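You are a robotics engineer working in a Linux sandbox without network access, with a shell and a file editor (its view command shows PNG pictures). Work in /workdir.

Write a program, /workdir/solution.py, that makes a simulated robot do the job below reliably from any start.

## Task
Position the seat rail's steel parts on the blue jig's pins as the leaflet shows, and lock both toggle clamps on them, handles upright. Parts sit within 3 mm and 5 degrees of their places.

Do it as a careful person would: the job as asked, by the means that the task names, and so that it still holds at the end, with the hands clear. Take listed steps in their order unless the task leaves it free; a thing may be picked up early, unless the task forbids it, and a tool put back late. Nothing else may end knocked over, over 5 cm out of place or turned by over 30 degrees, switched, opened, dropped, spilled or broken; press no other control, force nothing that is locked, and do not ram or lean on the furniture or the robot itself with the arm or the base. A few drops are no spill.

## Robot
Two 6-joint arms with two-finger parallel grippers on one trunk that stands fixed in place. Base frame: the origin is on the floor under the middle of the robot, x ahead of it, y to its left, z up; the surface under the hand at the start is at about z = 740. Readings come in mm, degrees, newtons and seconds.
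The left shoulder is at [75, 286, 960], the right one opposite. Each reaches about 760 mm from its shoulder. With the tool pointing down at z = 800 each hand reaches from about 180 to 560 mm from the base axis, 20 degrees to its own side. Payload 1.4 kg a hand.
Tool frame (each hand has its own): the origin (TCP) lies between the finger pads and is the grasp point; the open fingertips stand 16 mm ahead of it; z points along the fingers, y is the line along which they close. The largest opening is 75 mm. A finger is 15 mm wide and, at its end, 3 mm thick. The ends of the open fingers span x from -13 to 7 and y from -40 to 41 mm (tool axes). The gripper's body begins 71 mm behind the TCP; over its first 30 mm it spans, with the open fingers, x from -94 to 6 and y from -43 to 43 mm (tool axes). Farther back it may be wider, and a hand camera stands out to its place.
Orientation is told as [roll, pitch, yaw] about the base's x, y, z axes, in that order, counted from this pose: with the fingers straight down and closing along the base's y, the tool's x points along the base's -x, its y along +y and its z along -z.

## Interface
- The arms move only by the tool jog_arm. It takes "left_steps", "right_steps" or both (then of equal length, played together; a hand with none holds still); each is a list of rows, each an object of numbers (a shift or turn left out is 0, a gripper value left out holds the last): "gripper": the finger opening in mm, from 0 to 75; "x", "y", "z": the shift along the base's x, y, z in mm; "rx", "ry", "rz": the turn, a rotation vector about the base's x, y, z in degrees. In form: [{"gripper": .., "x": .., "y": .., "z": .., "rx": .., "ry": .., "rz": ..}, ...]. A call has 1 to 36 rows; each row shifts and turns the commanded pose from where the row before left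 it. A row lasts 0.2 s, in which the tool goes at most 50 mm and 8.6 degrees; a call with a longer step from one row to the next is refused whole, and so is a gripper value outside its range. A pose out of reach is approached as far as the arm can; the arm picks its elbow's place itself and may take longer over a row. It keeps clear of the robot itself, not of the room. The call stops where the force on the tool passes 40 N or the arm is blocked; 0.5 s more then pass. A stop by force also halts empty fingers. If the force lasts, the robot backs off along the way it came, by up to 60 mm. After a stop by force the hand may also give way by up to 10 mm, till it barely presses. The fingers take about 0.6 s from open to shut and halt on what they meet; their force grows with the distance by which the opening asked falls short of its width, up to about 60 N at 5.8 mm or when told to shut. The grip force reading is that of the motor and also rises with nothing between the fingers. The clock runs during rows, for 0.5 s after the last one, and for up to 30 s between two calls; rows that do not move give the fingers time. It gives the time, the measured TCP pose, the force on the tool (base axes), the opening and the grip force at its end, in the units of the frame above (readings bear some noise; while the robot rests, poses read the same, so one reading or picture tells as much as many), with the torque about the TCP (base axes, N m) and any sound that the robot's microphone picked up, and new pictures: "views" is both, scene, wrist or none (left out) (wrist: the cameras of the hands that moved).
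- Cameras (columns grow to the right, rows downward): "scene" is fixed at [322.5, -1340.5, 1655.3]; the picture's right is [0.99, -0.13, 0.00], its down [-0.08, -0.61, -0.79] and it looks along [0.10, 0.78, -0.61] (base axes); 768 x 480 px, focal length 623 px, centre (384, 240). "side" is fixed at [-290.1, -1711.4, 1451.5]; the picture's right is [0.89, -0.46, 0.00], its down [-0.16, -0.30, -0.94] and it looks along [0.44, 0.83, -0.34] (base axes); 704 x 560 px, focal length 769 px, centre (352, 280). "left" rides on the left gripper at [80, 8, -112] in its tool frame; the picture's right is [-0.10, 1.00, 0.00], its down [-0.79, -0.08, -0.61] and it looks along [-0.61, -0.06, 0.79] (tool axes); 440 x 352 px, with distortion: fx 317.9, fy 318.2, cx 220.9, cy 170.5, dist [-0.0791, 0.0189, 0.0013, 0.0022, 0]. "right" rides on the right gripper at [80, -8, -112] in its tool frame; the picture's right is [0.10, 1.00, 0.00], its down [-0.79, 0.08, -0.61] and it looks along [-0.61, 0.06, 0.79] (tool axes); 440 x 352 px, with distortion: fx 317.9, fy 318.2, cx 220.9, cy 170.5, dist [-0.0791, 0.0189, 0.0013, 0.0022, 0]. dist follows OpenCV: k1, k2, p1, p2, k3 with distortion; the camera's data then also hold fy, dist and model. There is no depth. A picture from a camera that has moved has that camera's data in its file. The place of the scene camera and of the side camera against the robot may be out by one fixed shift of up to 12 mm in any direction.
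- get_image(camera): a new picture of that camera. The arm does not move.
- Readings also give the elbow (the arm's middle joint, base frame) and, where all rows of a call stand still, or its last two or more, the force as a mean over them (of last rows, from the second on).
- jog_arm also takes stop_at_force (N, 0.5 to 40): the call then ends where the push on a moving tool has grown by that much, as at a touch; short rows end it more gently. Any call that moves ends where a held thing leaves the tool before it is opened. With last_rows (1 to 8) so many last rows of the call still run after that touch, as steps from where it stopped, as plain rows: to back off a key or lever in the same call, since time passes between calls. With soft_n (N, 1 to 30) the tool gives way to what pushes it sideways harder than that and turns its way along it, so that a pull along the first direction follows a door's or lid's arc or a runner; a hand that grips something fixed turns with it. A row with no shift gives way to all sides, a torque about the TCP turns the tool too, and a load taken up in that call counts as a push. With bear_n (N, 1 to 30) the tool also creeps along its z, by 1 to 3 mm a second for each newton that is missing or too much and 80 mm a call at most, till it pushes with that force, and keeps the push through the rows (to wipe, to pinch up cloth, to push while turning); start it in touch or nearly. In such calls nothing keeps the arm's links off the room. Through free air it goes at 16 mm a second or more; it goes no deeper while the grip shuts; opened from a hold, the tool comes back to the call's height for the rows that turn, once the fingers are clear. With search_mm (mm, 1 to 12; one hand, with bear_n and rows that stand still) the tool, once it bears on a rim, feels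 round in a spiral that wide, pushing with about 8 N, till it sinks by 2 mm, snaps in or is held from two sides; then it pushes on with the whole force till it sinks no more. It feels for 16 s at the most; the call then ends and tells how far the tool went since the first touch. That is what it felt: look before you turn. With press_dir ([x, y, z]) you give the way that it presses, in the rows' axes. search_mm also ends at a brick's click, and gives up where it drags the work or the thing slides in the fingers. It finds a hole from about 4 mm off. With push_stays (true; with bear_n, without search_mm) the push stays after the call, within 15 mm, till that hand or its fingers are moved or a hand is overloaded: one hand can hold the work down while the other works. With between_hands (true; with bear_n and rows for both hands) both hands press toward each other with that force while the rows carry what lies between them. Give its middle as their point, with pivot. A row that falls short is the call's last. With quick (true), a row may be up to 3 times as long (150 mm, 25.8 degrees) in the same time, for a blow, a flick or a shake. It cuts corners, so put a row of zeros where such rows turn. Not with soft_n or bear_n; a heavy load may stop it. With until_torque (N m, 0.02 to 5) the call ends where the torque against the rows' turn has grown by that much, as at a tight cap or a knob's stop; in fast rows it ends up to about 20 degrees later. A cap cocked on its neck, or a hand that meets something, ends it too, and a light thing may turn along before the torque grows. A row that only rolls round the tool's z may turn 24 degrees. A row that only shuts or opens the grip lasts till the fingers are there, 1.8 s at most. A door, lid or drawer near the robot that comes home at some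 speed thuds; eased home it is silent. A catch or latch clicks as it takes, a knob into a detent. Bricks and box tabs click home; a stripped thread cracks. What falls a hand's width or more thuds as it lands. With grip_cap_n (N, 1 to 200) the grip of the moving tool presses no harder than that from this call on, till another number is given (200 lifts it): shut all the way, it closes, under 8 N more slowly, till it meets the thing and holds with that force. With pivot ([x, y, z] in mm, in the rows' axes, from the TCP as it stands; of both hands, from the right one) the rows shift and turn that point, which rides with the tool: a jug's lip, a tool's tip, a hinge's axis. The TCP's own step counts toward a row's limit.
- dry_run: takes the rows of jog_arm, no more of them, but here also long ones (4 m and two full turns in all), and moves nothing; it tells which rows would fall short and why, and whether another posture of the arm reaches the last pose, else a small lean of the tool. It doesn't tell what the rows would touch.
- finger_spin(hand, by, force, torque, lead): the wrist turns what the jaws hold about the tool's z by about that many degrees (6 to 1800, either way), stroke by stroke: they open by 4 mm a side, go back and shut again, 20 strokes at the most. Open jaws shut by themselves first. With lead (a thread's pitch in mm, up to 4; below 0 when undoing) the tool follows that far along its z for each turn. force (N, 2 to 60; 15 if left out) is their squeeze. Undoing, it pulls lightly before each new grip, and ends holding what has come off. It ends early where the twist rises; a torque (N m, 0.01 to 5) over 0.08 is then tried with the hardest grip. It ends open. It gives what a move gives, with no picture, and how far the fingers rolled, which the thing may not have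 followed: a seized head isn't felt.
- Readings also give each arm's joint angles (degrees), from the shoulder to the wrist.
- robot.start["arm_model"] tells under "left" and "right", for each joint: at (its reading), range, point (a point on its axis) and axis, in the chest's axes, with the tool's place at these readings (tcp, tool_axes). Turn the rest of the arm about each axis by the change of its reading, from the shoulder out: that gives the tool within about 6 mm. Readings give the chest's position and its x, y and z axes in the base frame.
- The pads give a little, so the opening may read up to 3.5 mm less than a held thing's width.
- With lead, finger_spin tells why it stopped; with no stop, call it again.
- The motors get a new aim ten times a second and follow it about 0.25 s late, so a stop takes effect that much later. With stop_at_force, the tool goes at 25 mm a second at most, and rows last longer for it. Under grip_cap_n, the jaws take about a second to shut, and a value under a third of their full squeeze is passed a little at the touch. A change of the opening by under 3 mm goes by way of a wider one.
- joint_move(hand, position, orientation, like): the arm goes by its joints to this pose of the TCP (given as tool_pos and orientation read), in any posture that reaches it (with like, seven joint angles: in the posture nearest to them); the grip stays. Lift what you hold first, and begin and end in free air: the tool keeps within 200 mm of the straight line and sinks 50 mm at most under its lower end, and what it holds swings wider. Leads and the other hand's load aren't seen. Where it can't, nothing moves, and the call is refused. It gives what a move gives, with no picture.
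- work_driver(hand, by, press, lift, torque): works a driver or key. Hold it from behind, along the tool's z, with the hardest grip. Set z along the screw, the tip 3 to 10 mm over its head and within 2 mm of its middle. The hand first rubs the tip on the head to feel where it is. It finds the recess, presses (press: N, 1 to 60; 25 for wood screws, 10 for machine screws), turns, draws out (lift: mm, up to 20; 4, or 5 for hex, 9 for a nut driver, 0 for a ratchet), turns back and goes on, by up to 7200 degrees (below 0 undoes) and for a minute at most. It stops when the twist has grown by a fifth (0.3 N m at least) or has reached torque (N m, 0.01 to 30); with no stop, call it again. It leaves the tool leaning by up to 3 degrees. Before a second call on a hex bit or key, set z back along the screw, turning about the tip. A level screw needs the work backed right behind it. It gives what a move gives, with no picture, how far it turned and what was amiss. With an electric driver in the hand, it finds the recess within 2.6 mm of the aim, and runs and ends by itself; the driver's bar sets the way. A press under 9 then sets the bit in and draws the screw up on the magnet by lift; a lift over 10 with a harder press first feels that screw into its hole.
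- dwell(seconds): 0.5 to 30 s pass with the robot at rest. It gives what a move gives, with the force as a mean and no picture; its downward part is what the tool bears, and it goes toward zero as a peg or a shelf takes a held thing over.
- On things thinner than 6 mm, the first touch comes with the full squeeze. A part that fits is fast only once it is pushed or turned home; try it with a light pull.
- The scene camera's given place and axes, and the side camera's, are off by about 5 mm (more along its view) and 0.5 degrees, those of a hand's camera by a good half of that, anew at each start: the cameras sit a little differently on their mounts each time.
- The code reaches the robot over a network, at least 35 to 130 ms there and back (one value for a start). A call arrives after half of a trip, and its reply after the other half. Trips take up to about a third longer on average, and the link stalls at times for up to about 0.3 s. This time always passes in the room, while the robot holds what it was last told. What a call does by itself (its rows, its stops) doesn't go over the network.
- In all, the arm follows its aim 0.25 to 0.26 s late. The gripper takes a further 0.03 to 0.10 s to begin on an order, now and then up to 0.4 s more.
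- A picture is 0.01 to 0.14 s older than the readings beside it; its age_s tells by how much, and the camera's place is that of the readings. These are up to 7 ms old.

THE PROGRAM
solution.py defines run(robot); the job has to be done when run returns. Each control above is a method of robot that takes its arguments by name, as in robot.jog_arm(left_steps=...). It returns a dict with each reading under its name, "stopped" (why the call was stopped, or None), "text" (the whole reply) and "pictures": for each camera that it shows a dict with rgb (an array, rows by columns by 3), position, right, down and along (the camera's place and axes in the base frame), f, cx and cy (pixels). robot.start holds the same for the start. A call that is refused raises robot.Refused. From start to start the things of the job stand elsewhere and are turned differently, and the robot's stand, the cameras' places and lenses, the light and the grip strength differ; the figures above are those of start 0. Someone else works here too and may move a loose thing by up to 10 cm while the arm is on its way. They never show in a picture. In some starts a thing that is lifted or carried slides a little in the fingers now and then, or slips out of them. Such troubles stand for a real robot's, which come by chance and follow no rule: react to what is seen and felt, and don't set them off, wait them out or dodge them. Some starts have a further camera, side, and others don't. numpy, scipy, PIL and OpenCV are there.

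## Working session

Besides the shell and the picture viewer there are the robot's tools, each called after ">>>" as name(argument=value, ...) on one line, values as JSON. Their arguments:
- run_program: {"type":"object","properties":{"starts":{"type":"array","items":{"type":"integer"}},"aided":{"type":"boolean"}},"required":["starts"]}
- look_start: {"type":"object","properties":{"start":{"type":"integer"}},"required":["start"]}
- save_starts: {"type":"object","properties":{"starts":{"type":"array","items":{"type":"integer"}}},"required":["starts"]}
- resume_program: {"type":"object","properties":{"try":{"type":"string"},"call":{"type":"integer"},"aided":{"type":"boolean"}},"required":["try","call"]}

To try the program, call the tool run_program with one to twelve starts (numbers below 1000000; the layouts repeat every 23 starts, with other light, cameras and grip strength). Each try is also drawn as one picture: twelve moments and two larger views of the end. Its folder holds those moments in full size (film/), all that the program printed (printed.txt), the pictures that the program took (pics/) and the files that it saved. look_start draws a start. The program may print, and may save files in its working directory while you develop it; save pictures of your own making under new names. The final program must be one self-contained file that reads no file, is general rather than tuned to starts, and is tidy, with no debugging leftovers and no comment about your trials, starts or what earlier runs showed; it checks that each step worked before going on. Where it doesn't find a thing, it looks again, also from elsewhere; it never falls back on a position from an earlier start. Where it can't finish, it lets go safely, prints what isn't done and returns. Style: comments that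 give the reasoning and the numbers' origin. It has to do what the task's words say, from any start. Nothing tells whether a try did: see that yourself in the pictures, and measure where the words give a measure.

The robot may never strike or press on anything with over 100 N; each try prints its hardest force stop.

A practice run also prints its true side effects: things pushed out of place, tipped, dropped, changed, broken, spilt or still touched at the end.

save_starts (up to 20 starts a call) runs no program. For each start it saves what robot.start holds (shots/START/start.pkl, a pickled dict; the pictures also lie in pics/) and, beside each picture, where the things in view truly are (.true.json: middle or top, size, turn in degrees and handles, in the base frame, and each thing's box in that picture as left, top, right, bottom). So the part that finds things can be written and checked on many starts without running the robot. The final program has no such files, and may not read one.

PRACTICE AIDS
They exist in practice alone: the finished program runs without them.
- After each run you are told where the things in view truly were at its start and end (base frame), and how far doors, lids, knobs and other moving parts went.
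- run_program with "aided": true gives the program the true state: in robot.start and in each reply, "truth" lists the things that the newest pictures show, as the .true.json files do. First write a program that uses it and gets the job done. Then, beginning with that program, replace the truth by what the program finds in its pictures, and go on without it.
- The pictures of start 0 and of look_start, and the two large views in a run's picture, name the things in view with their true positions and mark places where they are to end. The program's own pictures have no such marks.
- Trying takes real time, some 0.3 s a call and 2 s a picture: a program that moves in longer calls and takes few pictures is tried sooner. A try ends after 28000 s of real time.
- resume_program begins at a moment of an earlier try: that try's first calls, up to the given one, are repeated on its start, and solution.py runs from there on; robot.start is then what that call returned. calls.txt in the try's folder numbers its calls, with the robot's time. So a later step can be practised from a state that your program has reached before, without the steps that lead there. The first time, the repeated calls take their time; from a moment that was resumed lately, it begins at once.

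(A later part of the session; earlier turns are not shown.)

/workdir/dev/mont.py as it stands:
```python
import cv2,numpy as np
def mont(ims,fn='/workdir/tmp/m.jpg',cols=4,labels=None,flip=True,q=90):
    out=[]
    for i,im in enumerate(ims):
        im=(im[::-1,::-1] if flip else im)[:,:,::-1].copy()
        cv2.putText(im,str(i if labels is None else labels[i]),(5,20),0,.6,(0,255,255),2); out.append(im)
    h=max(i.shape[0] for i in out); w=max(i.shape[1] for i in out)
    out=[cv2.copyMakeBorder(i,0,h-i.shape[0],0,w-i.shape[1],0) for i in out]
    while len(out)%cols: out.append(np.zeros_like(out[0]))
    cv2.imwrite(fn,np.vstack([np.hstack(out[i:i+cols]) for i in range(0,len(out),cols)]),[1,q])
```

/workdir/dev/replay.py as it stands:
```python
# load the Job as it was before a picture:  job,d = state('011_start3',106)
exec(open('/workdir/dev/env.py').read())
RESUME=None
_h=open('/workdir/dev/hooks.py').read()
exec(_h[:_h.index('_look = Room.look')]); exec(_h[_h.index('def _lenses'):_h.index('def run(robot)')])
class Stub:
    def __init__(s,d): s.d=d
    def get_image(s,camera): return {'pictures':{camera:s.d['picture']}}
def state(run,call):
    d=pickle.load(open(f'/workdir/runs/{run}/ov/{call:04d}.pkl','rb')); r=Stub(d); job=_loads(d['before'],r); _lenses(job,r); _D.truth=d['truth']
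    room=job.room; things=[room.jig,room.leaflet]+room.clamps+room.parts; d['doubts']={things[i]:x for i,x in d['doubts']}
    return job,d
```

>>> run_program(starts=[100,101,102,103,104,105,106,107,108,109,110,111])

```text
start 100: the program ran to its end; ended at 408 s after 125 calls; force stops 0; side effects: none; picture: runs/044_start100/film.png
truly, at the start (base frame, mm): deep rail channel middle [405.0, 454.0, 753.0], turned -137.0 degrees; shallow closing panel middle [318.0, -213.0, 748.0], turned -66.0 degrees; dark bulkhead middle [320.0, 155.0, 751.0], turned -176.0 degrees; weld nut middle [379.0, 202.0, 745.0], turned -57.0 degrees; seat bracket middle [547.0, 293.0, 759.0], turned -83.0 degrees; dark bulkhead middle [604.0, -94.0, 751.0], turned -98.0 degrees; weld nut middle [328.0, 84.0, 745.0], turned 109.0 degrees; seat bracket middle [556.0, -381.0, 759.0], turned -53.0 degrees; belt bracket middle [566.0, -218.0, 757.0], turned -159.0 degrees; red toggle clamp arm middle [482.0, 209.0, 891.0], turned to 88.0 degrees (shut -3.0, open 91.0); red toggle clamp middle [482.0, 273.0, 851.0], turned to 88.0 degrees (shut 0.0, open 88.0); yellow toggle clamp middle [482.0, -173.0, 851.0], turned to 88.0 degrees (shut 0.0, open 88.0); yellow toggle clamp arm middle [482.0, -109.0, 891.0], turned to 88.0 degrees (shut -3.0, open 91.0); leaflet middle [725.0, 164.0, 873.0], turned -97.0 degrees
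truly, at the end (base frame, mm): deep rail channel middle [482.0, 50.0, 787.0], turned 90.0 degrees; shallow closing panel middle [318.0, -213.0, 748.0], turned -66.0 degrees; dark bulkhead middle [482.0, 3.0, 787.0], turned -90.0 degrees; weld nut middle [379.0, 202.0, 745.0], turned -57.0 degrees; seat bracket middle [547.0, 293.0, 759.0], turned -83.0 degrees; dark bulkhead middle [698.0, -171.0, 758.0], turned 68.0 degrees; weld nut middle [328.0, 84.0, 745.0], turned 109.0 degrees; seat bracket middle [556.0, -381.0, 759.0], turned -53.0 degrees; belt bracket middle [566.0, -218.0, 757.0], turned -159.0 degrees; red toggle clamp middle [482.0, 273.0, 851.0], turned to 88.0 degrees (shut 0.0, open 88.0); red toggle clamp arm middle [482.0, 209.0, 891.0], turned to 88.0 degrees (shut -3.0, open 91.0); yellow toggle clamp middle [482.0, -173.0, 851.0], turned to 88.0 degrees (shut 0.0, open 88.0); yellow toggle clamp arm middle [482.0, -109.0, 891.0], turned to 88.0 degrees (shut -3.0, open 91.0)
truly, parts that move: red toggle clamp arm turns from -3 (shut) to 91 (open) degrees: 88 at the start, 88 to 88 on the way, 88 at the end; red toggle clamp turns from 0 (shut) to 88 (open) degrees: 88 at the start, 88 to 88 on the way, 88 at the end; yellow toggle clamp turns from 0 (shut) to 88 (open) degrees: 88 at the start, 88 to 88 on the way, 88 at the end; yellow toggle clamp arm turns from -3 (shut) to 91 (open) degrees: 88 at the start, 88 to 88 on the way, 88 at the end
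Trying again: stopped in row 10 (right hand): the held thing left the tool; the commanded pose is now the measured one
Trying again: no way to move the bulkhead is within reach
Trying again: no way to move the bulkhead is within reach
Trying again: no way to move the bulkhead is within reach
Trying again: no way to move the bulkhead is within reach
Trying again: no way to move the bulkhead is within reach
Trying again: no way to move the bulkhead is within reach
Trying again: no way to move the bulkhead is within reach
Trying again: no way to move the bulkhead is within reach
Trying again: no way to move the bulkhead is within reach
Trying again: no way to move the bulkhead is within reach
Trying again: no way to move the bulkhead is within reach
Trying again: no way to move the bulkhead is within reach
Trying again: no way to move the bulkhead is within reach
Trying again: no way to move the bulkhead is within reach
Giving up: too many setbacks
Not done: bulkhead not in place, nut not in place, nut not in place, panel not in place, seat bracket not in place, seat bracket not in place, belt bracket not in place, clamp not locked, clamp not locked

start 101: the program ran to its end; ended at 1153 s after 396 calls; force stops 0; side effects: none; picture: runs/044_start101/film.png
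truly, at the start (base frame, mm): deep rail channel middle [293.0, 68.0, 753.0], turned -88.0 degrees; shallow closing panel middle [296.0, -434.0, 748.0], turned -92.0 degrees; dark bulkhead middle [357.0, -162.0, 751.0], turned -155.0 degrees; weld nut middle [546.0, 53.0, 745.0], turned 45.0 degrees; seat bracket middle [615.0, 236.0, 759.0], turned -75.0 degrees; dark bulkhead middle [391.0, 53.0, 751.0], turned 84.0 degrees; weld nut middle [398.0, -264.0, 745.0], turned -62.0 degrees; seat bracket middle [545.0, -533.0, 759.0], turned 106.0 degrees; belt bracket middle [414.0, -463.0, 757.0], turned -152.0 degrees; yellow toggle clamp arm middle [482.0, -359.0, 891.0], turned to 88.0 degrees (shut -3.0, open 91.0); yellow toggle clamp middle [482.0, -423.0, 851.0], turned to 88.0 degrees (shut 0.0, open 88.0); red toggle clamp arm middle [482.0, -40.0, 891.0], turned to 88.0 degrees (shut -3.0, open 91.0); red toggle clamp middle [482.0, 23.0, 851.0], turned to 88.0 degrees (shut 0.0, open 88.0); leaflet middle [702.0, -332.0, 873.0], turned -92.0 degrees
truly, at the end (base frame, mm): deep rail channel middle [482.0, -200.0, 787.0], turned -90.0 degrees; shallow closing panel middle [482.0, -200.0, 808.0], turned -90.0 degrees; dark bulkhead middle [482.0, -247.0, 787.0], turned -88.0 degrees; seat bracket middle [482.0, -294.0, 824.0], turned -90.0 degrees; dark bulkhead middle [482.0, -152.0, 787.0], turned 90.0 degrees; weld nut middle [482.0, -245.0, 782.0], turned -88.0 degrees; seat bracket middle [482.0, -106.0, 824.0], turned 90.0 degrees; belt bracket middle [482.0, -200.0, 822.0], turned -89.0 degrees; yellow toggle clamp middle [482.0, -364.0, 906.0], turned to -0.0 degrees (shut 0.0, open 88.0); yellow toggle clamp arm middle [482.0, -322.0, 843.0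], turned to -0.6 degrees (shut -3.0, open 91.0); red toggle clamp arm middle [482.0, -78.0, 843.0], turned to -0.6 degrees (shut -3.0, open 91.0); red toggle clamp middle [482.0, -36.0, 906.0], turned to -0.0 degrees (shut 0.0, open 88.0)
truly, parts that move: yellow toggle clamp arm turns from -3 (shut) to 91 (open) degrees: 88 at the start, -0.6 to 88 on the way, -0.6 at the end; yellow toggle clamp turns from 0 (shut) to 88 (open) degrees: 88 at the start, -0 to 88 on the way, -0 at the end; red toggle clamp arm turns from -3 (shut) to 91 (open) degrees: 88 at the start, -0.6 to 88 on the way, -0.6 at the end; red toggle clamp turns from 0 (shut) to 88 (open) degrees: 88 at the start, -0 to 88 on the way, -0 at the end
All parts are on their pins and both clamps are locked.

start 102: the program ran to its end; ended at 1145 s after 414 calls; force stops 0; side effects: none; picture: runs/044_start102/film.png
truly, at the start (base frame, mm): deep rail channel middle [358.0, 92.0, 753.0], turned 74.0 degrees; shallow closing panel middle [286.0, -630.0, 748.0], turned 85.0 degrees; dark bulkhead middle [274.0, -382.0, 751.0], turned -86.0 degrees; seat bracket middle [616.0, -14.0, 759.0], turned 42.0 degrees; dark bulkhead middle [284.0, -241.0, 751.0], turned 48.0 degrees; weld nut middle [201.0, -197.0, 745.0], turned -141.0 degrees; seat bracket middle [392.0, -548.0, 759.0], turned 116.0 degrees; belt bracket middle [268.0, -165.0, 757.0], turned -166.0 degrees; yellow toggle clamp arm middle [432.0, -409.0, 891.0], turned to 88.0 degrees (shut -3.0, open 91.0); red toggle clamp arm middle [432.0, -91.0, 891.0], turned to 88.0 degrees (shut -3.0, open 91.0); yellow toggle clamp middle [432.0, -473.0, 851.0], turned to 88.0 degrees (shut 0.0, open 88.0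); red toggle clamp middle [432.0, -27.0, 851.0], turned to 88.0 degrees (shut 0.0, open 88.0); leaflet middle [691.0, -368.0, 873.0], turned -96.0 degrees
truly, at the end (base frame, mm): deep rail channel middle [432.0, -250.0, 787.0], turned 90.0 degrees; shallow closing panel middle [432.0, -250.0, 808.0], turned 90.0 degrees; dark bulkhead middle [432.0, -298.0, 787.0], turned -90.0 degrees; seat bracket middle [432.0, -156.0, 824.0], turned 90.0 degrees; dark bulkhead middle [432.0, -203.0, 787.0], turned 89.0 degrees; seat bracket middle [432.0, -344.0, 824.0], turned -90.0 degrees; belt bracket middle [432.0, -250.0, 822.0], turned 90.0 degrees; yellow toggle clamp middle [432.0, -414.0, 906.0], turned to -0.0 degrees (shut 0.0, open 88.0); yellow toggle clamp arm middle [432.0, -372.0, 843.0], turned to -0.6 degrees (shut -3.0, open 91.0); red toggle clamp arm middle [432.0, -128.0, 843.0], turned to -0.6 degrees (shut -3.0, open 91.0); red toggle clamp middle [432.0, -86.0, 906.0], turned to -0.0 degrees (shut 0.0, open 88.0)
truly, parts that move: yellow toggle clamp arm turns from -3 (shut) to 91 (open) degrees: 88 at the start, -0.6 to 88 on the way, -0.6 at the end; red toggle clamp arm turns from -3 (shut) to 91 (open) degrees: 88 at the start, -0.6 to 88 on the way, -0.6 at the end; yellow toggle clamp turns from 0 (shut) to 88 (open) degrees: 88 at the start, -0 to 88 on the way, -0 at the end; red toggle clamp turns from 0 (shut) to 88 (open) degrees: 88 at the start, -0 to 88 on the way, -0 at the end
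All parts are on their pins and both clamps are locked.

start 103: the program ran to its end; ended at 1126 s after 404 calls; force stops 0; side effects: none; picture: runs/044_start103/film.png
truly, at the start (base frame, mm): deep rail channel middle [380.0, 65.0, 753.0], turned 95.0 degrees; shallow closing panel middle [424.0, -540.0, 748.0], turned 99.0 degrees; dark bulkhead middle [496.0, 71.0, 751.0], turned -108.0 degrees; weld nut middle [571.0, 46.0, 745.0], turned 77.0 degrees; seat bracket middle [541.0, 162.0, 759.0], turned -140.0 degrees; dark bulkhead middle [336.0, -165.0, 751.0], turned 26.0 degrees; weld nut middle [417.0, -178.0, 745.0], turned 81.0 degrees; seat bracket middle [545.0, -552.0, 759.0], turned -57.0 degrees; belt bracket middle [412.0, -251.0, 757.0], turned 41.0 degrees; yellow toggle clamp arm middle [532.0, -359.0, 891.0], turned to 88.0 degrees (shut -3.0, open 91.0); red toggle clamp arm middle [532.0, -41.0, 891.0], turned to 88.0 degrees (shut -3.0, open 91.0); yellow toggle clamp middle [532.0, -423.0, 851.0], turned to 88.0 degrees (shut 0.0, open 88.0); red toggle clamp middle [532.0, 23.0, 851.0], turned to 88.0 degrees (shut 0.0, open 88.0); leaflet middle [715.0, -150.0, 873.0], turned -88.0 degrees
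truly, at the end (base frame, mm): deep rail channel middle [532.0, -200.0, 787.0], turned -90.0 degrees; shallow closing panel middle [532.0, -200.0, 808.0], turned 90.0 degrees; dark bulkhead middle [532.0, -153.0, 787.0], turned 88.0 degrees; seat bracket middle [532.0, -106.0, 824.0], turned 90.0 degrees; dark bulkhead middle [532.0, -248.0, 787.0], turned -90.0 degrees; weld nut middle [532.0, -245.0, 782.0], turned 30.0 degrees; seat bracket middle [532.0, -294.0, 824.0], turned -90.0 degrees; belt bracket middle [532.0, -200.0, 822.0], turned 90.0 degrees; yellow toggle clamp middle [532.0, -364.0, 906.0], turned to -0.0 degrees (shut 0.0, open 88.0); yellow toggle clamp arm middle [532.0, -322.0, 843.0], turned to -0.6 degrees (shut -3.0, open 91.0)
truly, parts that move: yellow toggle clamp arm turns from -3 (shut) to 91 (open) degrees: 88 at the start, -0.6 to 88 on the way, -0.6 at the end; red toggle clamp arm turns from -3 (shut) to 91 (open) degrees: 88 at the start, -0.6 to 88 on the way, -0.6 at the end; yellow toggle clamp turns from 0 (shut) to 88 (open) degrees: 88 at the start, -0 to 88 on the way, -0 at the end; red toggle clamp turns from 0 (shut) to 88 (open) degrees: 88 at the start, -0 to 88 on the way, -0 at the end
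All parts are on their pins and both clamps are locked.

start 104: the program ran to its end; ended at 1383 s after 492 calls; force stops 0; side effects: none; picture: runs/044_start104/film.png
truly, at the start (base frame, mm): deep rail channel middle [382.0, 136.0, 753.0], turned -88.0 degrees; shallow closing panel middle [334.0, -278.0, 748.0], turned -91.0 degrees; dark bulkhead middle [493.0, 156.0, 751.0], turned 123.0 degrees; weld nut middle [299.0, 1.0, 745.0], turned 116.0 degrees; seat bracket middle [518.0, 229.0, 759.0], turned 1.0 degrees; dark bulkhead middle [614.0, 175.0, 751.0], turned 31.0 degrees; weld nut middle [284.0, 125.0, 745.0], turned -115.0 degrees; seat bracket middle [491.0, -346.0, 759.0], turned -179.0 degrees; belt bracket middle [640.0, -368.0, 757.0], turned -3.0 degrees; yellow toggle clamp arm middle [532.0, -259.0, 891.0], turned to 88.0 degrees (shut -3.0, open 91.0); red toggle clamp arm middle [532.0, 59.0, 891.0], turned to 88.0 degrees (shut -3.0, open 91.0); yellow toggle clamp middle [532.0, -323.0, 851.0], turned to 88.0 degrees (shut 0.0, open 88.0); red toggle clamp middle [532.0, 123.0, 851.0], turned to 88.0 degrees (shut 0.0, open 88.0)
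truly, at the end (base frame, mm): deep rail channel middle [532.0, -100.0, 787.0], turned 90.0 degrees; shallow closing panel middle [532.0, -100.0, 808.0], turned -90.0 degrees; dark bulkhead middle [532.0, -53.0, 787.0], turned 88.0 degrees; weld nut middle [532.0, -55.0, 782.0], turned 88.0 degrees; seat bracket middle [532.0, -6.0, 824.0], turned 90.0 degrees; dark bulkhead middle [532.0, -147.0, 787.0], turned -89.0 degrees; weld nut middle [532.0, -145.0, 782.0], turned 151.0 degrees; seat bracket middle [532.0, -194.0, 824.0], turned -90.0 degrees; belt bracket middle [532.0, -100.0, 822.0], turned 90.0 degrees; yellow toggle clamp middle [532.0, -264.0, 906.0], turned to -0.0 degrees (shut 0.0, open 88.0); yellow toggle clamp arm middle [532.0, -222.0, 843.0], turned to -0.6 degrees (shut -3.0, open 91.0)
truly, parts that move: yellow toggle clamp arm turns from -3 (shut) to 91 (open) degrees: 88 at the start, -0.6 to 88 on the way, -0.6 at the end; red toggle clamp arm turns from -3 (shut) to 91 (open) degrees: 88 at the start, -0.6 to 88 on the way, -0.6 at the end; yellow toggle clamp turns from 0 (shut) to 88 (open) degrees: 88 at the start, -0 to 88 on the way, -0 at the end; red toggle clamp turns from 0 (shut) to 88 (open) degrees: 88 at the start, -0 to 88 on the way, -0 at the end
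Trying again: stopped in row 13 (left hand): the held thing left the tool; the commanded pose is now the measured one
Trying again: the nut sits in the fingers otherwise than planned
All parts are on their pins and both clamps are locked.

start 105: the program ran to its end; ended at 1201 s after 411 calls; force stops 0; side effects: none; picture: runs/044_start105/film.png
truly, at the start (base frame, mm): deep rail channel middle [347.0, 99.0, 753.0], turned 81.0 degrees; shallow closing panel middle [328.0, -381.0, 748.0], turned -95.0 degrees; dark bulkhead middle [342.0, -183.0, 751.0], turned -26.0 degrees; weld nut middle [525.0, -385.0, 745.0], turned -72.0 degrees; seat bracket middle [517.0, 216.0, 759.0], turned 145.0 degrees; dark bulkhead middle [359.0, -101.0, 751.0], turned -114.0 degrees; weld nut middle [238.0, -359.0, 745.0], turned -167.0 degrees; seat bracket middle [589.0, -480.0, 759.0], turned 15.0 degrees; belt bracket middle [259.0, -145.0, 757.0], turned 53.0 degrees; red toggle clamp arm middle [482.0, 9.0, 891.0], turned to 88.0 degrees (shut -3.0, open 91.0); red toggle clamp middle [482.0, 73.0, 851.0], turned to 88.0 degrees (shut 0.0, open 88.0); yellow toggle clamp middle [482.0, -373.0, 851.0], turned to 88.0 degrees (shut 0.0, open 88.0); yellow toggle clamp arm middle [482.0, -309.0, 891.0], turned to 88.0 degrees (shut -3.0, open 91.0)
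truly, at the end (base frame, mm): deep rail channel middle [482.0, -150.0, 787.0], turned 90.0 degrees; shallow closing panel middle [482.0, -150.0, 808.0], turned -90.0 degrees; dark bulkhead middle [482.0, -198.0, 787.0], turned -90.0 degrees; weld nut middle [482.0, -105.0, 782.0], turned -150.0 degrees; seat bracket middle [482.0, -244.0, 824.0], turned -90.0 degrees; dark bulkhead middle [482.0, -103.0, 787.0], turned 90.0 degrees; weld nut middle [482.0, -195.0, 782.0], turned -29.0 degrees; seat bracket middle [482.0, -56.0, 824.0], turned 90.0 degrees; belt bracket middle [482.0, -150.0, 822.0], turned 90.0 degrees; yellow toggle clamp middle [482.0, -314.0, 906.0], turned to -0.0 degrees (shut 0.0, open 88.0); yellow toggle clamp arm middle [482.0, -272.0, 843.0], turned to -0.6 degrees (shut -3.0, open 91.0)
truly, parts that move: red toggle clamp arm turns from -3 (shut) to 91 (open) degrees: 88 at the start, -0.6 to 88 on the way, -0.6 at the end; red toggle clamp turns from 0 (shut) to 88 (open) degrees: 88 at the start, -0 to 88 on the way, -0 at the end; yellow toggle clamp turns from 0 (shut) to 88 (open) degrees: 88 at the start, -0 to 88 on the way, -0 at the end; yellow toggle clamp arm turns from -3 (shut) to 91 (open) degrees: 88 at the start, -0.6 to 88 on the way, -0.6 at the end
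Trying again: the bulkhead isn't where it was
All parts are on their pins and both clamps are locked.

start 106: the program ran to its end; ended at 1126 s after 395 calls; force stops 0; side effects: none; picture: runs/044_start106/film.png
truly, at the start (base frame, mm): deep rail channel middle [312.0, 46.0, 753.0], turned 98.0 degrees; shallow closing panel middle [334.0, -542.0, 748.0], turned 78.0 degrees; dark bulkhead middle [297.0, -158.0, 751.0], turned 96.0 degrees; weld nut middle [331.0, -227.0, 745.0], turned -83.0 degrees; seat bracket middle [576.0, 29.0, 759.0], turned -39.0 degrees; dark bulkhead middle [364.0, -152.0, 751.0], turned 6.0 degrees; weld nut middle [490.0, 10.0, 745.0], turned 124.0 degrees; seat bracket middle [519.0, -636.0, 759.0], turned -93.0 degrees; belt bracket middle [346.0, -292.0, 757.0], turned -121.0 degrees; red toggle clamp arm middle [482.0, -91.0, 891.0], turned to 88.0 degrees (shut -3.0, open 91.0); yellow toggle clamp arm middle [482.0, -409.0, 891.0], turned to 88.0 degrees (shut -3.0, open 91.0); red toggle clamp middle [482.0, -27.0, 851.0], turned to 88.0 degrees (shut 0.0, open 88.0); yellow toggle clamp middle [482.0, -473.0, 851.0], turned to 88.0 degrees (shut 0.0, open 88.0)
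truly, at the end (base frame, mm): deep rail channel middle [482.0, -250.0, 787.0], turned 90.0 degrees; shallow closing panel middle [482.0, -250.0, 808.0], turned 90.0 degrees; dark bulkhead middle [482.0, -202.0, 787.0], turned 91.0 degrees; weld nut middle [482.0, -205.0, 782.0], turned 150.0 degrees; seat bracket middle [482.0, -156.0, 824.0], turned 90.0 degrees; dark bulkhead middle [482.0, -298.0, 787.0], turned -90.0 degrees; seat bracket middle [482.0, -344.0, 824.0], turned -90.0 degrees; belt bracket middle [482.0, -250.0, 822.0], turned -90.0 degrees; yellow toggle clamp middle [482.0, -414.0, 906.0], turned to -0.0 degrees (shut 0.0, open 88.0); yellow toggle clamp arm middle [482.0, -372.0, 843.0], turned to -0.6 degrees (shut -3.0, open 91.0); red toggle clamp arm middle [482.0, -128.0, 843.0], turned to -0.6 degrees (shut -3.0, open 91.0); red toggle clamp middle [482.0, -86.0, 906.0], turned to -0.0 degrees (shut 0.0, open 88.0)
truly, parts that move: red toggle clamp arm turns from -3 (shut) to 91 (open) degrees: 88 at the start, -0.6 to 88 on the way, -0.6 at the end; yellow toggle clamp arm turns from -3 (shut) to 91 (open) degrees: 88 at the start, -0.6 to 88 on the way, -0.6 at the end; red toggle clamp turns from 0 (shut) to 88 (open) degrees: 88 at the start, -0 to 88 on the way, -0 at the end; yellow toggle clamp turns from 0 (shut) to 88 (open) degrees: 88 at the start, -0 to 88 on the way, -0 at the end
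All parts are on their pins and both clamps are locked.

start 107: the program ran to its end; ended at 1167 s after 411 calls; force stops 0; side effects: none; picture: runs/044_start107/film.png
truly, at the start (base frame, mm): deep rail channel middle [316.0, 59.0, 753.0], turned -92.0 degrees; shallow closing panel middle [324.0, -493.0, 748.0], turned -82.0 degrees; dark bulkhead middle [340.0, -134.0, 751.0], turned -58.0 degrees; weld nut middle [438.0, 42.0, 745.0], turned 97.0 degrees; seat bracket middle [501.0, 199.0, 759.0], turned 133.0 degrees; dark bulkhead middle [417.0, 116.0, 751.0], turned -124.0 degrees; weld nut middle [233.0, 25.0, 745.0], turned -144.0 degrees; seat bracket middle [452.0, -535.0, 759.0], turned -77.0 degrees; belt bracket middle [343.0, -300.0, 757.0], turned 74.0 degrees; red toggle clamp arm middle [482.0, -40.0, 891.0], turned to 88.0 degrees (shut -3.0, open 91.0); red toggle clamp middle [482.0, 23.0, 851.0], turned to 88.0 degrees (shut 0.0, open 88.0); yellow toggle clamp arm middle [482.0, -359.0, 891.0], turned to 88.0 degrees (shut -3.0, open 91.0); yellow toggle clamp middle [482.0, -423.0, 851.0], turned to 88.0 degrees (shut 0.0, open 88.0)
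truly, at the end (base frame, mm): deep rail channel middle [482.0, -200.0, 787.0], turned -90.0 degrees; shallow closing panel middle [482.0, -200.0, 808.0], turned -90.0 degrees; dark bulkhead middle [482.0, -247.0, 787.0], turned -90.0 degrees; weld nut middle [482.0, -245.0, 782.0], turned -35.0 degrees; seat bracket middle [482.0, -106.0, 824.0], turned 90.0 degrees; dark bulkhead middle [482.0, -152.0, 787.0], turned 90.0 degrees; weld nut middle [482.0, -155.0, 782.0], turned 147.0 degrees; seat bracket middle [482.0, -294.0, 824.0], turned -90.0 degrees; belt bracket middle [482.0, -200.0, 822.0], turned 90.0 degrees; yellow toggle clamp middle [482.0, -364.0, 906.0], turned to -0.0 degrees (shut 0.0, open 88.0); yellow toggle clamp arm middle [482.0, -322.0, 843.0], turned to -0.6 degrees (shut -3.0, open 91.0); red toggle clamp arm middle [482.0, -78.0, 843.0], turned to -0.6 degrees (shut -3.0, open 91.0); red toggle clamp middle [482.0, -36.0, 906.0], turned to -0.0 degrees (shut 0.0, open 88.0)
truly, parts that move: red toggle clamp arm turns from -3 (shut) to 91 (open) degrees: 88 at the start, -0.6 to 88 on the way, -0.6 at the end; red toggle clamp turns from 0 (shut) to 88 (open) degrees: 88 at the start, -0 to 88 on the way, -0 at the end; yellow toggle clamp arm turns from -3 (shut) to 91 (open) degrees: 88 at the start, -0.6 to 88 on the way, -0.6 at the end; yellow toggle clamp turns from 0 (shut) to 88 (open) degrees: 88 at the start, -0 to 88 on the way, -0 at the end
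All parts are on their pins and both clamps are locked.

start 108: the program ran to its end; ended at 1146 s after 399 calls; force stops 0; side effects: none; picture: runs/044_start108/film.png
truly, at the start (base frame, mm): deep rail channel middle [375.0, 223.0, 753.0], turned 109.0 degrees; shallow closing panel middle [379.0, -346.0, 748.0], turned 108.0 degrees; dark bulkhead middle [296.0, 15.0, 751.0], turned -75.0 degrees; weld nut middle [312.0, -76.0, 745.0], turned -110.0 degrees; seat bracket middle [731.0, 113.0, 759.0], turned -113.0 degrees; dark bulkhead middle [411.0, -45.0, 751.0], turned 178.0 degrees; weld nut middle [429.0, 42.0, 745.0], turned -172.0 degrees; seat bracket middle [538.0, -398.0, 759.0], turned -31.0 degrees; belt bracket middle [360.0, -140.0, 757.0], turned -180.0 degrees; yellow toggle clamp arm middle [532.0, -259.0, 891.0], turned to 88.0 degrees (shut -3.0, open 91.0); red toggle clamp arm middle [532.0, 60.0, 891.0], turned to 88.0 degrees (shut -3.0, open 91.0); red toggle clamp middle [532.0, 124.0, 851.0], turned to 88.0 degrees (shut 0.0, open 88.0); yellow toggle clamp middle [532.0, -323.0, 851.0], turned to 88.0 degrees (shut 0.0, open 88.0)
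truly, at the end (base frame, mm): deep rail channel middle [532.0, -100.0, 787.0], turned -90.0 degrees; shallow closing panel middle [532.0, -100.0, 808.0], turned 90.0 degrees; dark bulkhead middle [532.0, -147.0, 787.0], turned -90.0 degrees; weld nut middle [532.0, -55.0, 782.0], turned 149.0 degrees; seat bracket middle [532.0, -6.0, 824.0], turned 91.0 degrees; dark bulkhead middle [532.0, -52.0, 787.0], turned 88.0 degrees; weld nut middle [532.0, -145.0, 782.0], turned 91.0 degrees; seat bracket middle [532.0, -193.0, 824.0], turned -90.0 degrees; belt bracket middle [532.0, -100.0, 822.0], turned 90.0 degrees; yellow toggle clamp middle [532.0, -264.0, 906.0], turned to -0.0 degrees (shut 0.0, open 88.0); yellow toggle clamp arm middle [532.0, -222.0, 843.0], turned to -0.6 degrees (shut -3.0, open 91.0)
truly, parts that move: yellow toggle clamp arm turns from -3 (shut) to 91 (open) degrees: 88 at the start, -0.6 to 88 on the way, -0.6 at the end; red toggle clamp arm turns from -3 (shut) to 91 (open) degrees: 88 at the start, -0.6 to 88 on the way, -0.6 at the end; red toggle clamp turns from 0 (shut) to 88 (open) degrees: 88 at the start, -0 to 88 on the way, -0 at the end; yellow toggle clamp turns from 0 (shut) to 88 (open) degrees: 88 at the start, -0 to 88 on the way, -0 at the end
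All parts are on their pins and both clamps are locked.

start 109: the program ran to its end; ended at 1206 s after 427 calls; force stops 0; side effects: none; picture: runs/044_start109/film.png
truly, at the start (base frame, mm): deep rail channel middle [350.0, 172.0, 753.0], turned -79.0 degrees; shallow closing panel middle [282.0, -442.0, 748.0], turned -103.0 degrees; dark bulkhead middle [362.0, -7.0, 751.0], turned 18.0 degrees; weld nut middle [254.0, -275.0, 745.0], turned 107.0 degrees; seat bracket middle [541.0, 155.0, 759.0], turned -105.0 degrees; dark bulkhead middle [249.0, -198.0, 751.0], turned -19.0 degrees; weld nut middle [354.0, -163.0, 745.0], turned 125.0 degrees; seat bracket middle [401.0, -438.0, 759.0], turned 2.0 degrees; belt bracket middle [370.0, -87.0, 757.0], turned -96.0 degrees; red toggle clamp arm middle [482.0, 10.0, 891.0], turned to 88.0 degrees (shut -3.0, open 91.0); red toggle clamp middle [482.0, 73.0, 851.0], turned to 88.0 degrees (shut 0.0, open 88.0); yellow toggle clamp arm middle [482.0, -309.0, 891.0], turned to 88.0 degrees (shut -3.0, open 91.0); yellow toggle clamp middle [482.0, -373.0, 851.0], turned to 88.0 degrees (shut 0.0, open 88.0)
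truly, at the end (base frame, mm): deep rail channel middle [482.0, -150.0, 787.0], turned -90.0 degrees; shallow closing panel middle [482.0, -150.0, 808.0], turned -90.0 degrees; dark bulkhead middle [482.0, -102.0, 787.0], turned 90.0 degrees; weld nut middle [482.0, -105.0, 782.0], turned -29.0 degrees; seat bracket middle [482.0, -244.0, 824.0], turned -90.0 degrees; dark bulkhead middle [482.0, -197.0, 787.0], turned -90.0 degrees; weld nut middle [482.0, -195.0, 782.0], turned 91.0 degrees; seat bracket middle [482.0, -56.0, 824.0], turned 90.0 degrees; belt bracket middle [482.0, -150.0, 822.0], turned -90.0 degrees; yellow toggle clamp middle [482.0, -314.0, 906.0], turned to -0.0 degrees (shut 0.0, open 88.0); yellow toggle clamp arm middle [482.0, -272.0, 843.0], turned to -0.6 degrees (shut -3.0, open 91.0)
truly, parts that move: red toggle clamp arm turns from -3 (shut) to 91 (open) degrees: 88 at the start, -0.6 to 88 on the way, -0.6 at the end; red toggle clamp turns from 0 (shut) to 88 (open) degrees: 88 at the start, -0 to 88 on the way, -0 at the end; yellow toggle clamp arm turns from -3 (shut) to 91 (open) degrees: 88 at the start, -0.6 to 88 on the way, -0.6 at the end; yellow toggle clamp turns from 0 (shut) to 88 (open) degrees: 88 at the start, -0 to 88 on the way, -0 at the end
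Trying again: the bulkhead isn't where it was
All parts are on their pins and both clamps are locked.

start 110: the program ran to its end; ended at 1342 s after 462 calls; force stops 0; side effects: none; picture: runs/044_start110/film.png
truly, at the start (base frame, mm): deep rail channel middle [363.0, 51.0, 753.0], turned -89.0 degrees; shallow closing panel middle [437.0, -519.0, 748.0], turned 178.0 degrees; dark bulkhead middle [416.0, -215.0, 751.0], turned 11.0 degrees; weld nut middle [339.0, 213.0, 745.0], turned -29.0 degrees; seat bracket middle [494.0, 163.0, 759.0], turned -114.0 degrees; dark bulkhead middle [605.0, 186.0, 751.0], turned 20.0 degrees; weld nut middle [438.0, 27.0, 745.0], turned -23.0 degrees; seat bracket middle [582.0, -399.0, 759.0], turned 80.0 degrees; belt bracket middle [328.0, -144.0, 757.0], turned 90.0 degrees; yellow toggle clamp arm middle [532.0, -259.0, 891.0], turned to 88.0 degrees (shut -3.0, open 91.0); red toggle clamp arm middle [532.0, 60.0, 891.0], turned to 88.0 degrees (shut -3.0, open 91.0); yellow toggle clamp middle [532.0, -323.0, 851.0], turned to 88.0 degrees (shut 0.0, open 88.0); red toggle clamp middle [532.0, 124.0, 851.0], turned to 88.0 degrees (shut 0.0, open 88.0)
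truly, at the end (base frame, mm): deep rail channel middle [532.0, -100.0, 787.0], turned 90.0 degrees; shallow closing panel middle [532.0, -100.0, 808.0], turned -90.0 degrees; dark bulkhead middle [532.0, -53.0, 787.0], turned 90.0 degrees; weld nut middle [532.0, -55.0, 782.0], turned -30.0 degrees; seat bracket middle [532.0, -193.0, 824.0], turned -90.0 degrees; dark bulkhead middle [532.0, -147.0, 787.0], turned -90.0 degrees; weld nut middle [532.0, -145.0, 782.0], turned -29.0 degrees; seat bracket middle [532.0, -6.0, 824.0], turned 90.0 degrees; belt bracket middle [532.0, -100.0, 822.0], turned 90.0 degrees; yellow toggle clamp middle [532.0, -264.0, 906.0], turned to -0.0 degrees (shut 0.0, open 88.0); yellow toggle clamp arm middle [532.0, -222.0, 843.0], turned to -0.6 degrees (shut -3.0, open 91.0)
truly, parts that move: yellow toggle clamp arm turns from -3 (shut) to 91 (open) degrees: 88 at the start, -0.6 to 88 on the way, -0.6 at the end; red toggle clamp arm turns from -3 (shut) to 91 (open) degrees: 88 at the start, -0.6 to 88 on the way, -0.6 at the end; yellow toggle clamp turns from 0 (shut) to 88 (open) degrees: 88 at the start, -0 to 88 on the way, -0 at the end; red toggle clamp turns from 0 (shut) to 88 (open) degrees: 88 at the start, -0 to 88 on the way, -0 at the end
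Trying again: the nut doesn't go down
Trying again: the left arm won't come to rest at its aim
All parts are on their pins and both clamps are locked.

start 111: the program ran to its end; ended at 1230 s after 423 calls; force stops 0; side effects: none; picture: runs/044_start111/film.png
truly, at the start (base frame, mm): deep rail channel middle [351.0, 122.0, 753.0], turned -3.0 degrees; shallow closing panel middle [395.0, -522.0, 748.0], turned 68.0 degrees; dark bulkhead middle [602.0, 111.0, 751.0], turned 71.0 degrees; weld nut middle [376.0, -71.0, 745.0], turned 105.0 degrees; seat bracket middle [464.0, 240.0, 759.0], turned -133.0 degrees; dark bulkhead middle [279.0, -179.0, 751.0], turned 112.0 degrees; weld nut middle [268.0, -3.0, 745.0], turned -24.0 degrees; seat bracket middle [572.0, -514.0, 759.0], turned 161.0 degrees; belt bracket middle [315.0, -345.0, 757.0], turned 157.0 degrees; red toggle clamp middle [482.0, 73.0, 851.0], turned to 88.0 degrees (shut 0.0, open 88.0); red toggle clamp arm middle [482.0, 10.0, 891.0], turned to 88.0 degrees (shut -3.0, open 91.0); yellow toggle clamp arm middle [482.0, -309.0, 891.0], turned to 88.0 degrees (shut -3.0, open 91.0); yellow toggle clamp middle [482.0, -373.0, 851.0], turned to 88.0 degrees (shut 0.0, open 88.0)
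truly, at the end (base frame, mm): deep rail channel middle [482.0, -150.0, 787.0], turned 90.0 degrees; shallow closing panel middle [482.0, -150.0, 808.0], turned 90.0 degrees; dark bulkhead middle [482.0, -102.0, 787.0], turned 89.0 degrees; weld nut middle [482.0, -105.0, 782.0], turned 91.0 degrees; seat bracket middle [482.0, -243.0, 824.0], turned -90.0 degrees; dark bulkhead middle [482.0, -197.0, 787.0], turned -90.0 degrees; weld nut middle [482.0, -195.0, 782.0], turned -149.0 degrees; seat bracket middle [482.0, -56.0, 824.0], turned 90.0 degrees; belt bracket middle [482.0, -150.0, 822.0], turned 90.0 degrees; yellow toggle clamp middle [482.0, -314.0, 906.0], turned to -0.0 degrees (shut 0.0, open 88.0); yellow toggle clamp arm middle [482.0, -272.0, 843.0], turned to -0.6 degrees (shut -3.0, open 91.0)
truly, parts that move: red toggle clamp turns from 0 (shut) to 88 (open) degrees: 88 at the start, -0 to 88 on the way, -0 at the end; red toggle clamp arm turns from -3 (shut) to 91 (open) degrees: 88 at the start, -0.6 to 88 on the way, -0.6 at the end; yellow toggle clamp arm turns from -3 (shut) to 91 (open) degrees: 88 at the start, -0.6 to 88 on the way, -0.6 at the end; yellow toggle clamp turns from 0 (shut) to 88 (open) degrees: 88 at the start, -0 to 88 on the way, -0 at the end
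All parts are on their pins and both clamps are locked.
```

```bash
cd /workdir; cat tmp/plan.py; cat dev/env.py; cat tmp/d3.py; cat dev/ed.py; ls runs/044_start100 runs/044_start100/pics | tail -22
```

```text
exec(open('/workdir/dev/replay.py').read())
LEAF=pickle.load(open('/workdir/tmp/leaf.pkl','rb'))
class R:
    def __init__(s,d): s.start=d
    def get_image(s,camera): return {'pictures':{camera:s.start['pictures'][camera]}}
def world(s):
    j=Job(R(pickle.load(open(f'/workdir/shots/{s}/start.pkl','rb')))); room=j.room; b=j.belief; s%=23
    b.put(room.jig,lying(*LAY[s]['jig']),[1]*6); b.put(room.leaflet,LEAF[s],[1]*6)
    for c,a in zip(room.clamps,CLAMP_AXLES): b.put(c,a@pose(rx(-88)),[1]*6,parent=room.jig)
    for k,T in truths(s): b.put(next(p for p in room.parts if p.kind is k and not p.known),T,[1]*6)
    room.note_ground()
    room.jig_views=dict.fromkeys(HANDS,5)
    return j
def gd(g):
    return f"p{-math.degrees(math.asin(g.pose[2,0])):.0f}"+('' if np.allclose(g.coming,g.pose) else 's%d,%d,%d'%(*untwist(inv(g.pose)@g.coming)[[5,3]],math.degrees(math.acos(g.way[2]))))+('W' if g.pinch.sloping else 'e' if g.pinch.cost==2 else '')
if __name__=='__main__' and len(sys.argv)>1:
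  for s in map(int,sys.argv[1:]):
    j=world(s); room=j.room; out=[]; t=time.time(); loaded=[]
    for kind,spots in STEPS:
        for it in range(10):
            if not room.vacant(kind): break
            todo=[p for p in room.loose() if p.kind is kind]; t1=time.time()
            try: c,p,h,g,pl=j.planner.next_move(todo)
            except Setback:
                for p,pl in zip(todo,room.vacant(kind)):
                    out.append(f"**{kind.name[:4]}{room.place(p)[:2,3].round()}**"); j.belief.put(p,pl.pose,[1]*6,parent=room.jig); room.loaded[p]=pl
                break
            j.belief.put(p,pl.pose,[1]*6,parent=pl.jig)
            out.append(f"{p.kind.name[:2]}{h[0].upper()}{c:.0f}{gd(g)}{'' if pl.jig else '>'}"+(f'({time.time()-t1:.0f}s)' if time.time()-t1>10 else ''))
            if pl.jig: room.loaded[p]=min(room.places[kind],key=lambda o:apart(o.pose,pl.pose))
    for c,a in zip(room.clamps,CLAMP_AXLES):
        try: h,arc=j.planner.swing(c,a); out.append(h[0].upper()); j.belief.put(c,a,[1]*6,parent=room.jig)
        except Setback: out.append('**clamp**')
    print(s,f'{time.time()-t:.0f}s',*out,flush=True)
import sys,pickle,glob,time,os,json; sys.path.insert(0,'/workdir/dev')
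for f in sorted(glob.glob('/workdir/src/p*.py')): exec(compile(open(f).read(),f,'exec'))
from mont import mont
np.set_printoptions(precision=2,suppress=True,linewidth=170)
def draw(view,items,k=2,gamma=0.7,crop=None,mask=False):
    im=(255*(view.rgb/255.)**gamma).astype(np.uint8)
    if mask: im[view.mask>0]//=2
    im=cv2.resize(im,None,fx=k,fy=k,interpolation=cv2.INTER_CUBIC); allp=[]
    for kind,T,*rest in items:
        tr=Trace(view,kind,T,rest[0] if rest else ())
        if not len(tr.points): continue
        uv=(tr.at(T)[0]+.5)*k-.5; allp.append(uv)
        for u in uv: cv2.circle(im,tuple(np.rint(u*16).astype(int)),10,rest[1] if len(rest)>1 else (255,0,0),-1,cv2.LINE_AA,4)
    if crop and allp:
        c=(allp[0].min(0)+allp[0].max(0))/2; x=int(np.clip(c[0]-crop/2,0,im.shape[1]-crop)); y=int(np.clip(c[1]-crop/2,0,im.shape[0]-crop)); im=im[y:y+crop,x:x+crop]
    return im
KIND={'deep rail channel':CHANNEL,'shallow closing panel':PANEL,'dark bulkhead':BULKHEAD,'weld nut':NUT,'seat bracket':SEAT,'belt bracket':BELT}
LAY=pickle.load(open('/workdir/tmp/layouts.pkl','rb')); LAY[20]['jig']=(588,22,45)
K2={'channel':CHANNEL,'panel':PANEL,'bulkhead':BULKHEAD,'nut':NUT,'seat':SEAT,'belt':BELT}
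def truths(s):
    out=[]
    for n,x,y,yaw in LAY[s%23]['parts']:
        if n in K2: k=K2[n]; out.append((k,lying(x,y,yaw-90)@shift(0,-k.body.middle[1],0)))
    return out
def calviews(s):
    for e in pickle.load(open(f'/workdir/tmp/cal{s}.pkl','rb')):
        v=View(e['hand'],e['pic']); v.mask=e['mask']; v.cam=e['cam']; v.e=e; v.s=s; yield v
exec(open('/workdir/dev/replay.py').read())
cases=pickle.load(open('tmp/drops.pkl','rb')); N=int(sys.argv[1]); good=len(sys.argv)>2
final={(c['run'],c['first']):c for c in cases if c['n']==2}
tl=lambda T: round(math.degrees(math.acos(np.clip(T[2,2],-1,1))))
for c in cases:
    f=final.get((c['run'],c['first']),c)
    if c['n']==N and ((not f['known'] or 10<c['tilt']<170)!=good) and c['c'][2]>700:
        job,d=state(c['run'],c['call']); room=job.room
        for th in [room.jig,room.leaflet]+room.clamps+room.parts: th.tumbled=False
        miss=[th for th in room.missing() if th.kind.name==c['kind']]
        if not miss: continue
        th=miss[0]; room.look(d['camera']); s=f"{c['run'][9:]}:{c['call']} {c['kind'][:4]} {c['tilt']} {c['c']}"
        if th.known:
            T=room.place(th); s+=f" found d{np.linalg.norm(carry(T,th.kind.body.middle)-c['c']):.0f} t{tl(T)} {th.tumbled}"; t=time.time()
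            if not good:
              try:
                cost,p,h,g,pl=job.planner.next_move([th]); s+=f" -> {'OTHER' if p is not th else ''} {h} c{cost:.0f} w{g.pinch.width} p{180-tl(g.pose)} world{180-tl(T@g.coming)} {'jig' if pl.jig else 'table'} tilt{tl(pl.pose)} world{180-tl(pl.pose@g.pose)}"
              except Setback: s+=' NO PLAN'
              s+=f' {time.time()-t:.0f}s'
        print(s,flush=True)
import glob as _g
def _file(text):
    fs=[f for f in sorted(_g.glob('/workdir/src/p*.py')) if text in open(f).read()]
    if len(fs)!=1: print('EDIT FAILED',len(fs),repr(text[:90])); return None
    return fs[0]
def sub(old, new):
    fn=_file(old)
    if fn:
        s=open(fn).read()
        if s.count(old)!=1: print('EDIT AMBIGUOUS',repr(old[:90])); return
        open(fn,'w').write(s.replace(old,new))
def between(a, b, new):
    fn=_file(a)
    if fn:
        s=open(fn).read(); i=s.index(a); j=s.find(b,i) if b else len(s)
        if j<0 or s.count(a)!=1: print('EDIT END FAILED',repr(a[:60]),repr(b)); return
        open(fn,'w').write(s[:i]+new+s[j:])
105_left.json
105_left.png
108_left.json
108_left.png
117_left.json
117_left.png
121_left.json
121_left.png
127_left.json
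127_left.png
138_left.json
138_left.png
142_right.json
142_right.png
144_right.json
144_right.png
152_right.json
152_right.png
156_right.json
156_right.png
159_right.json
159_right.png
```

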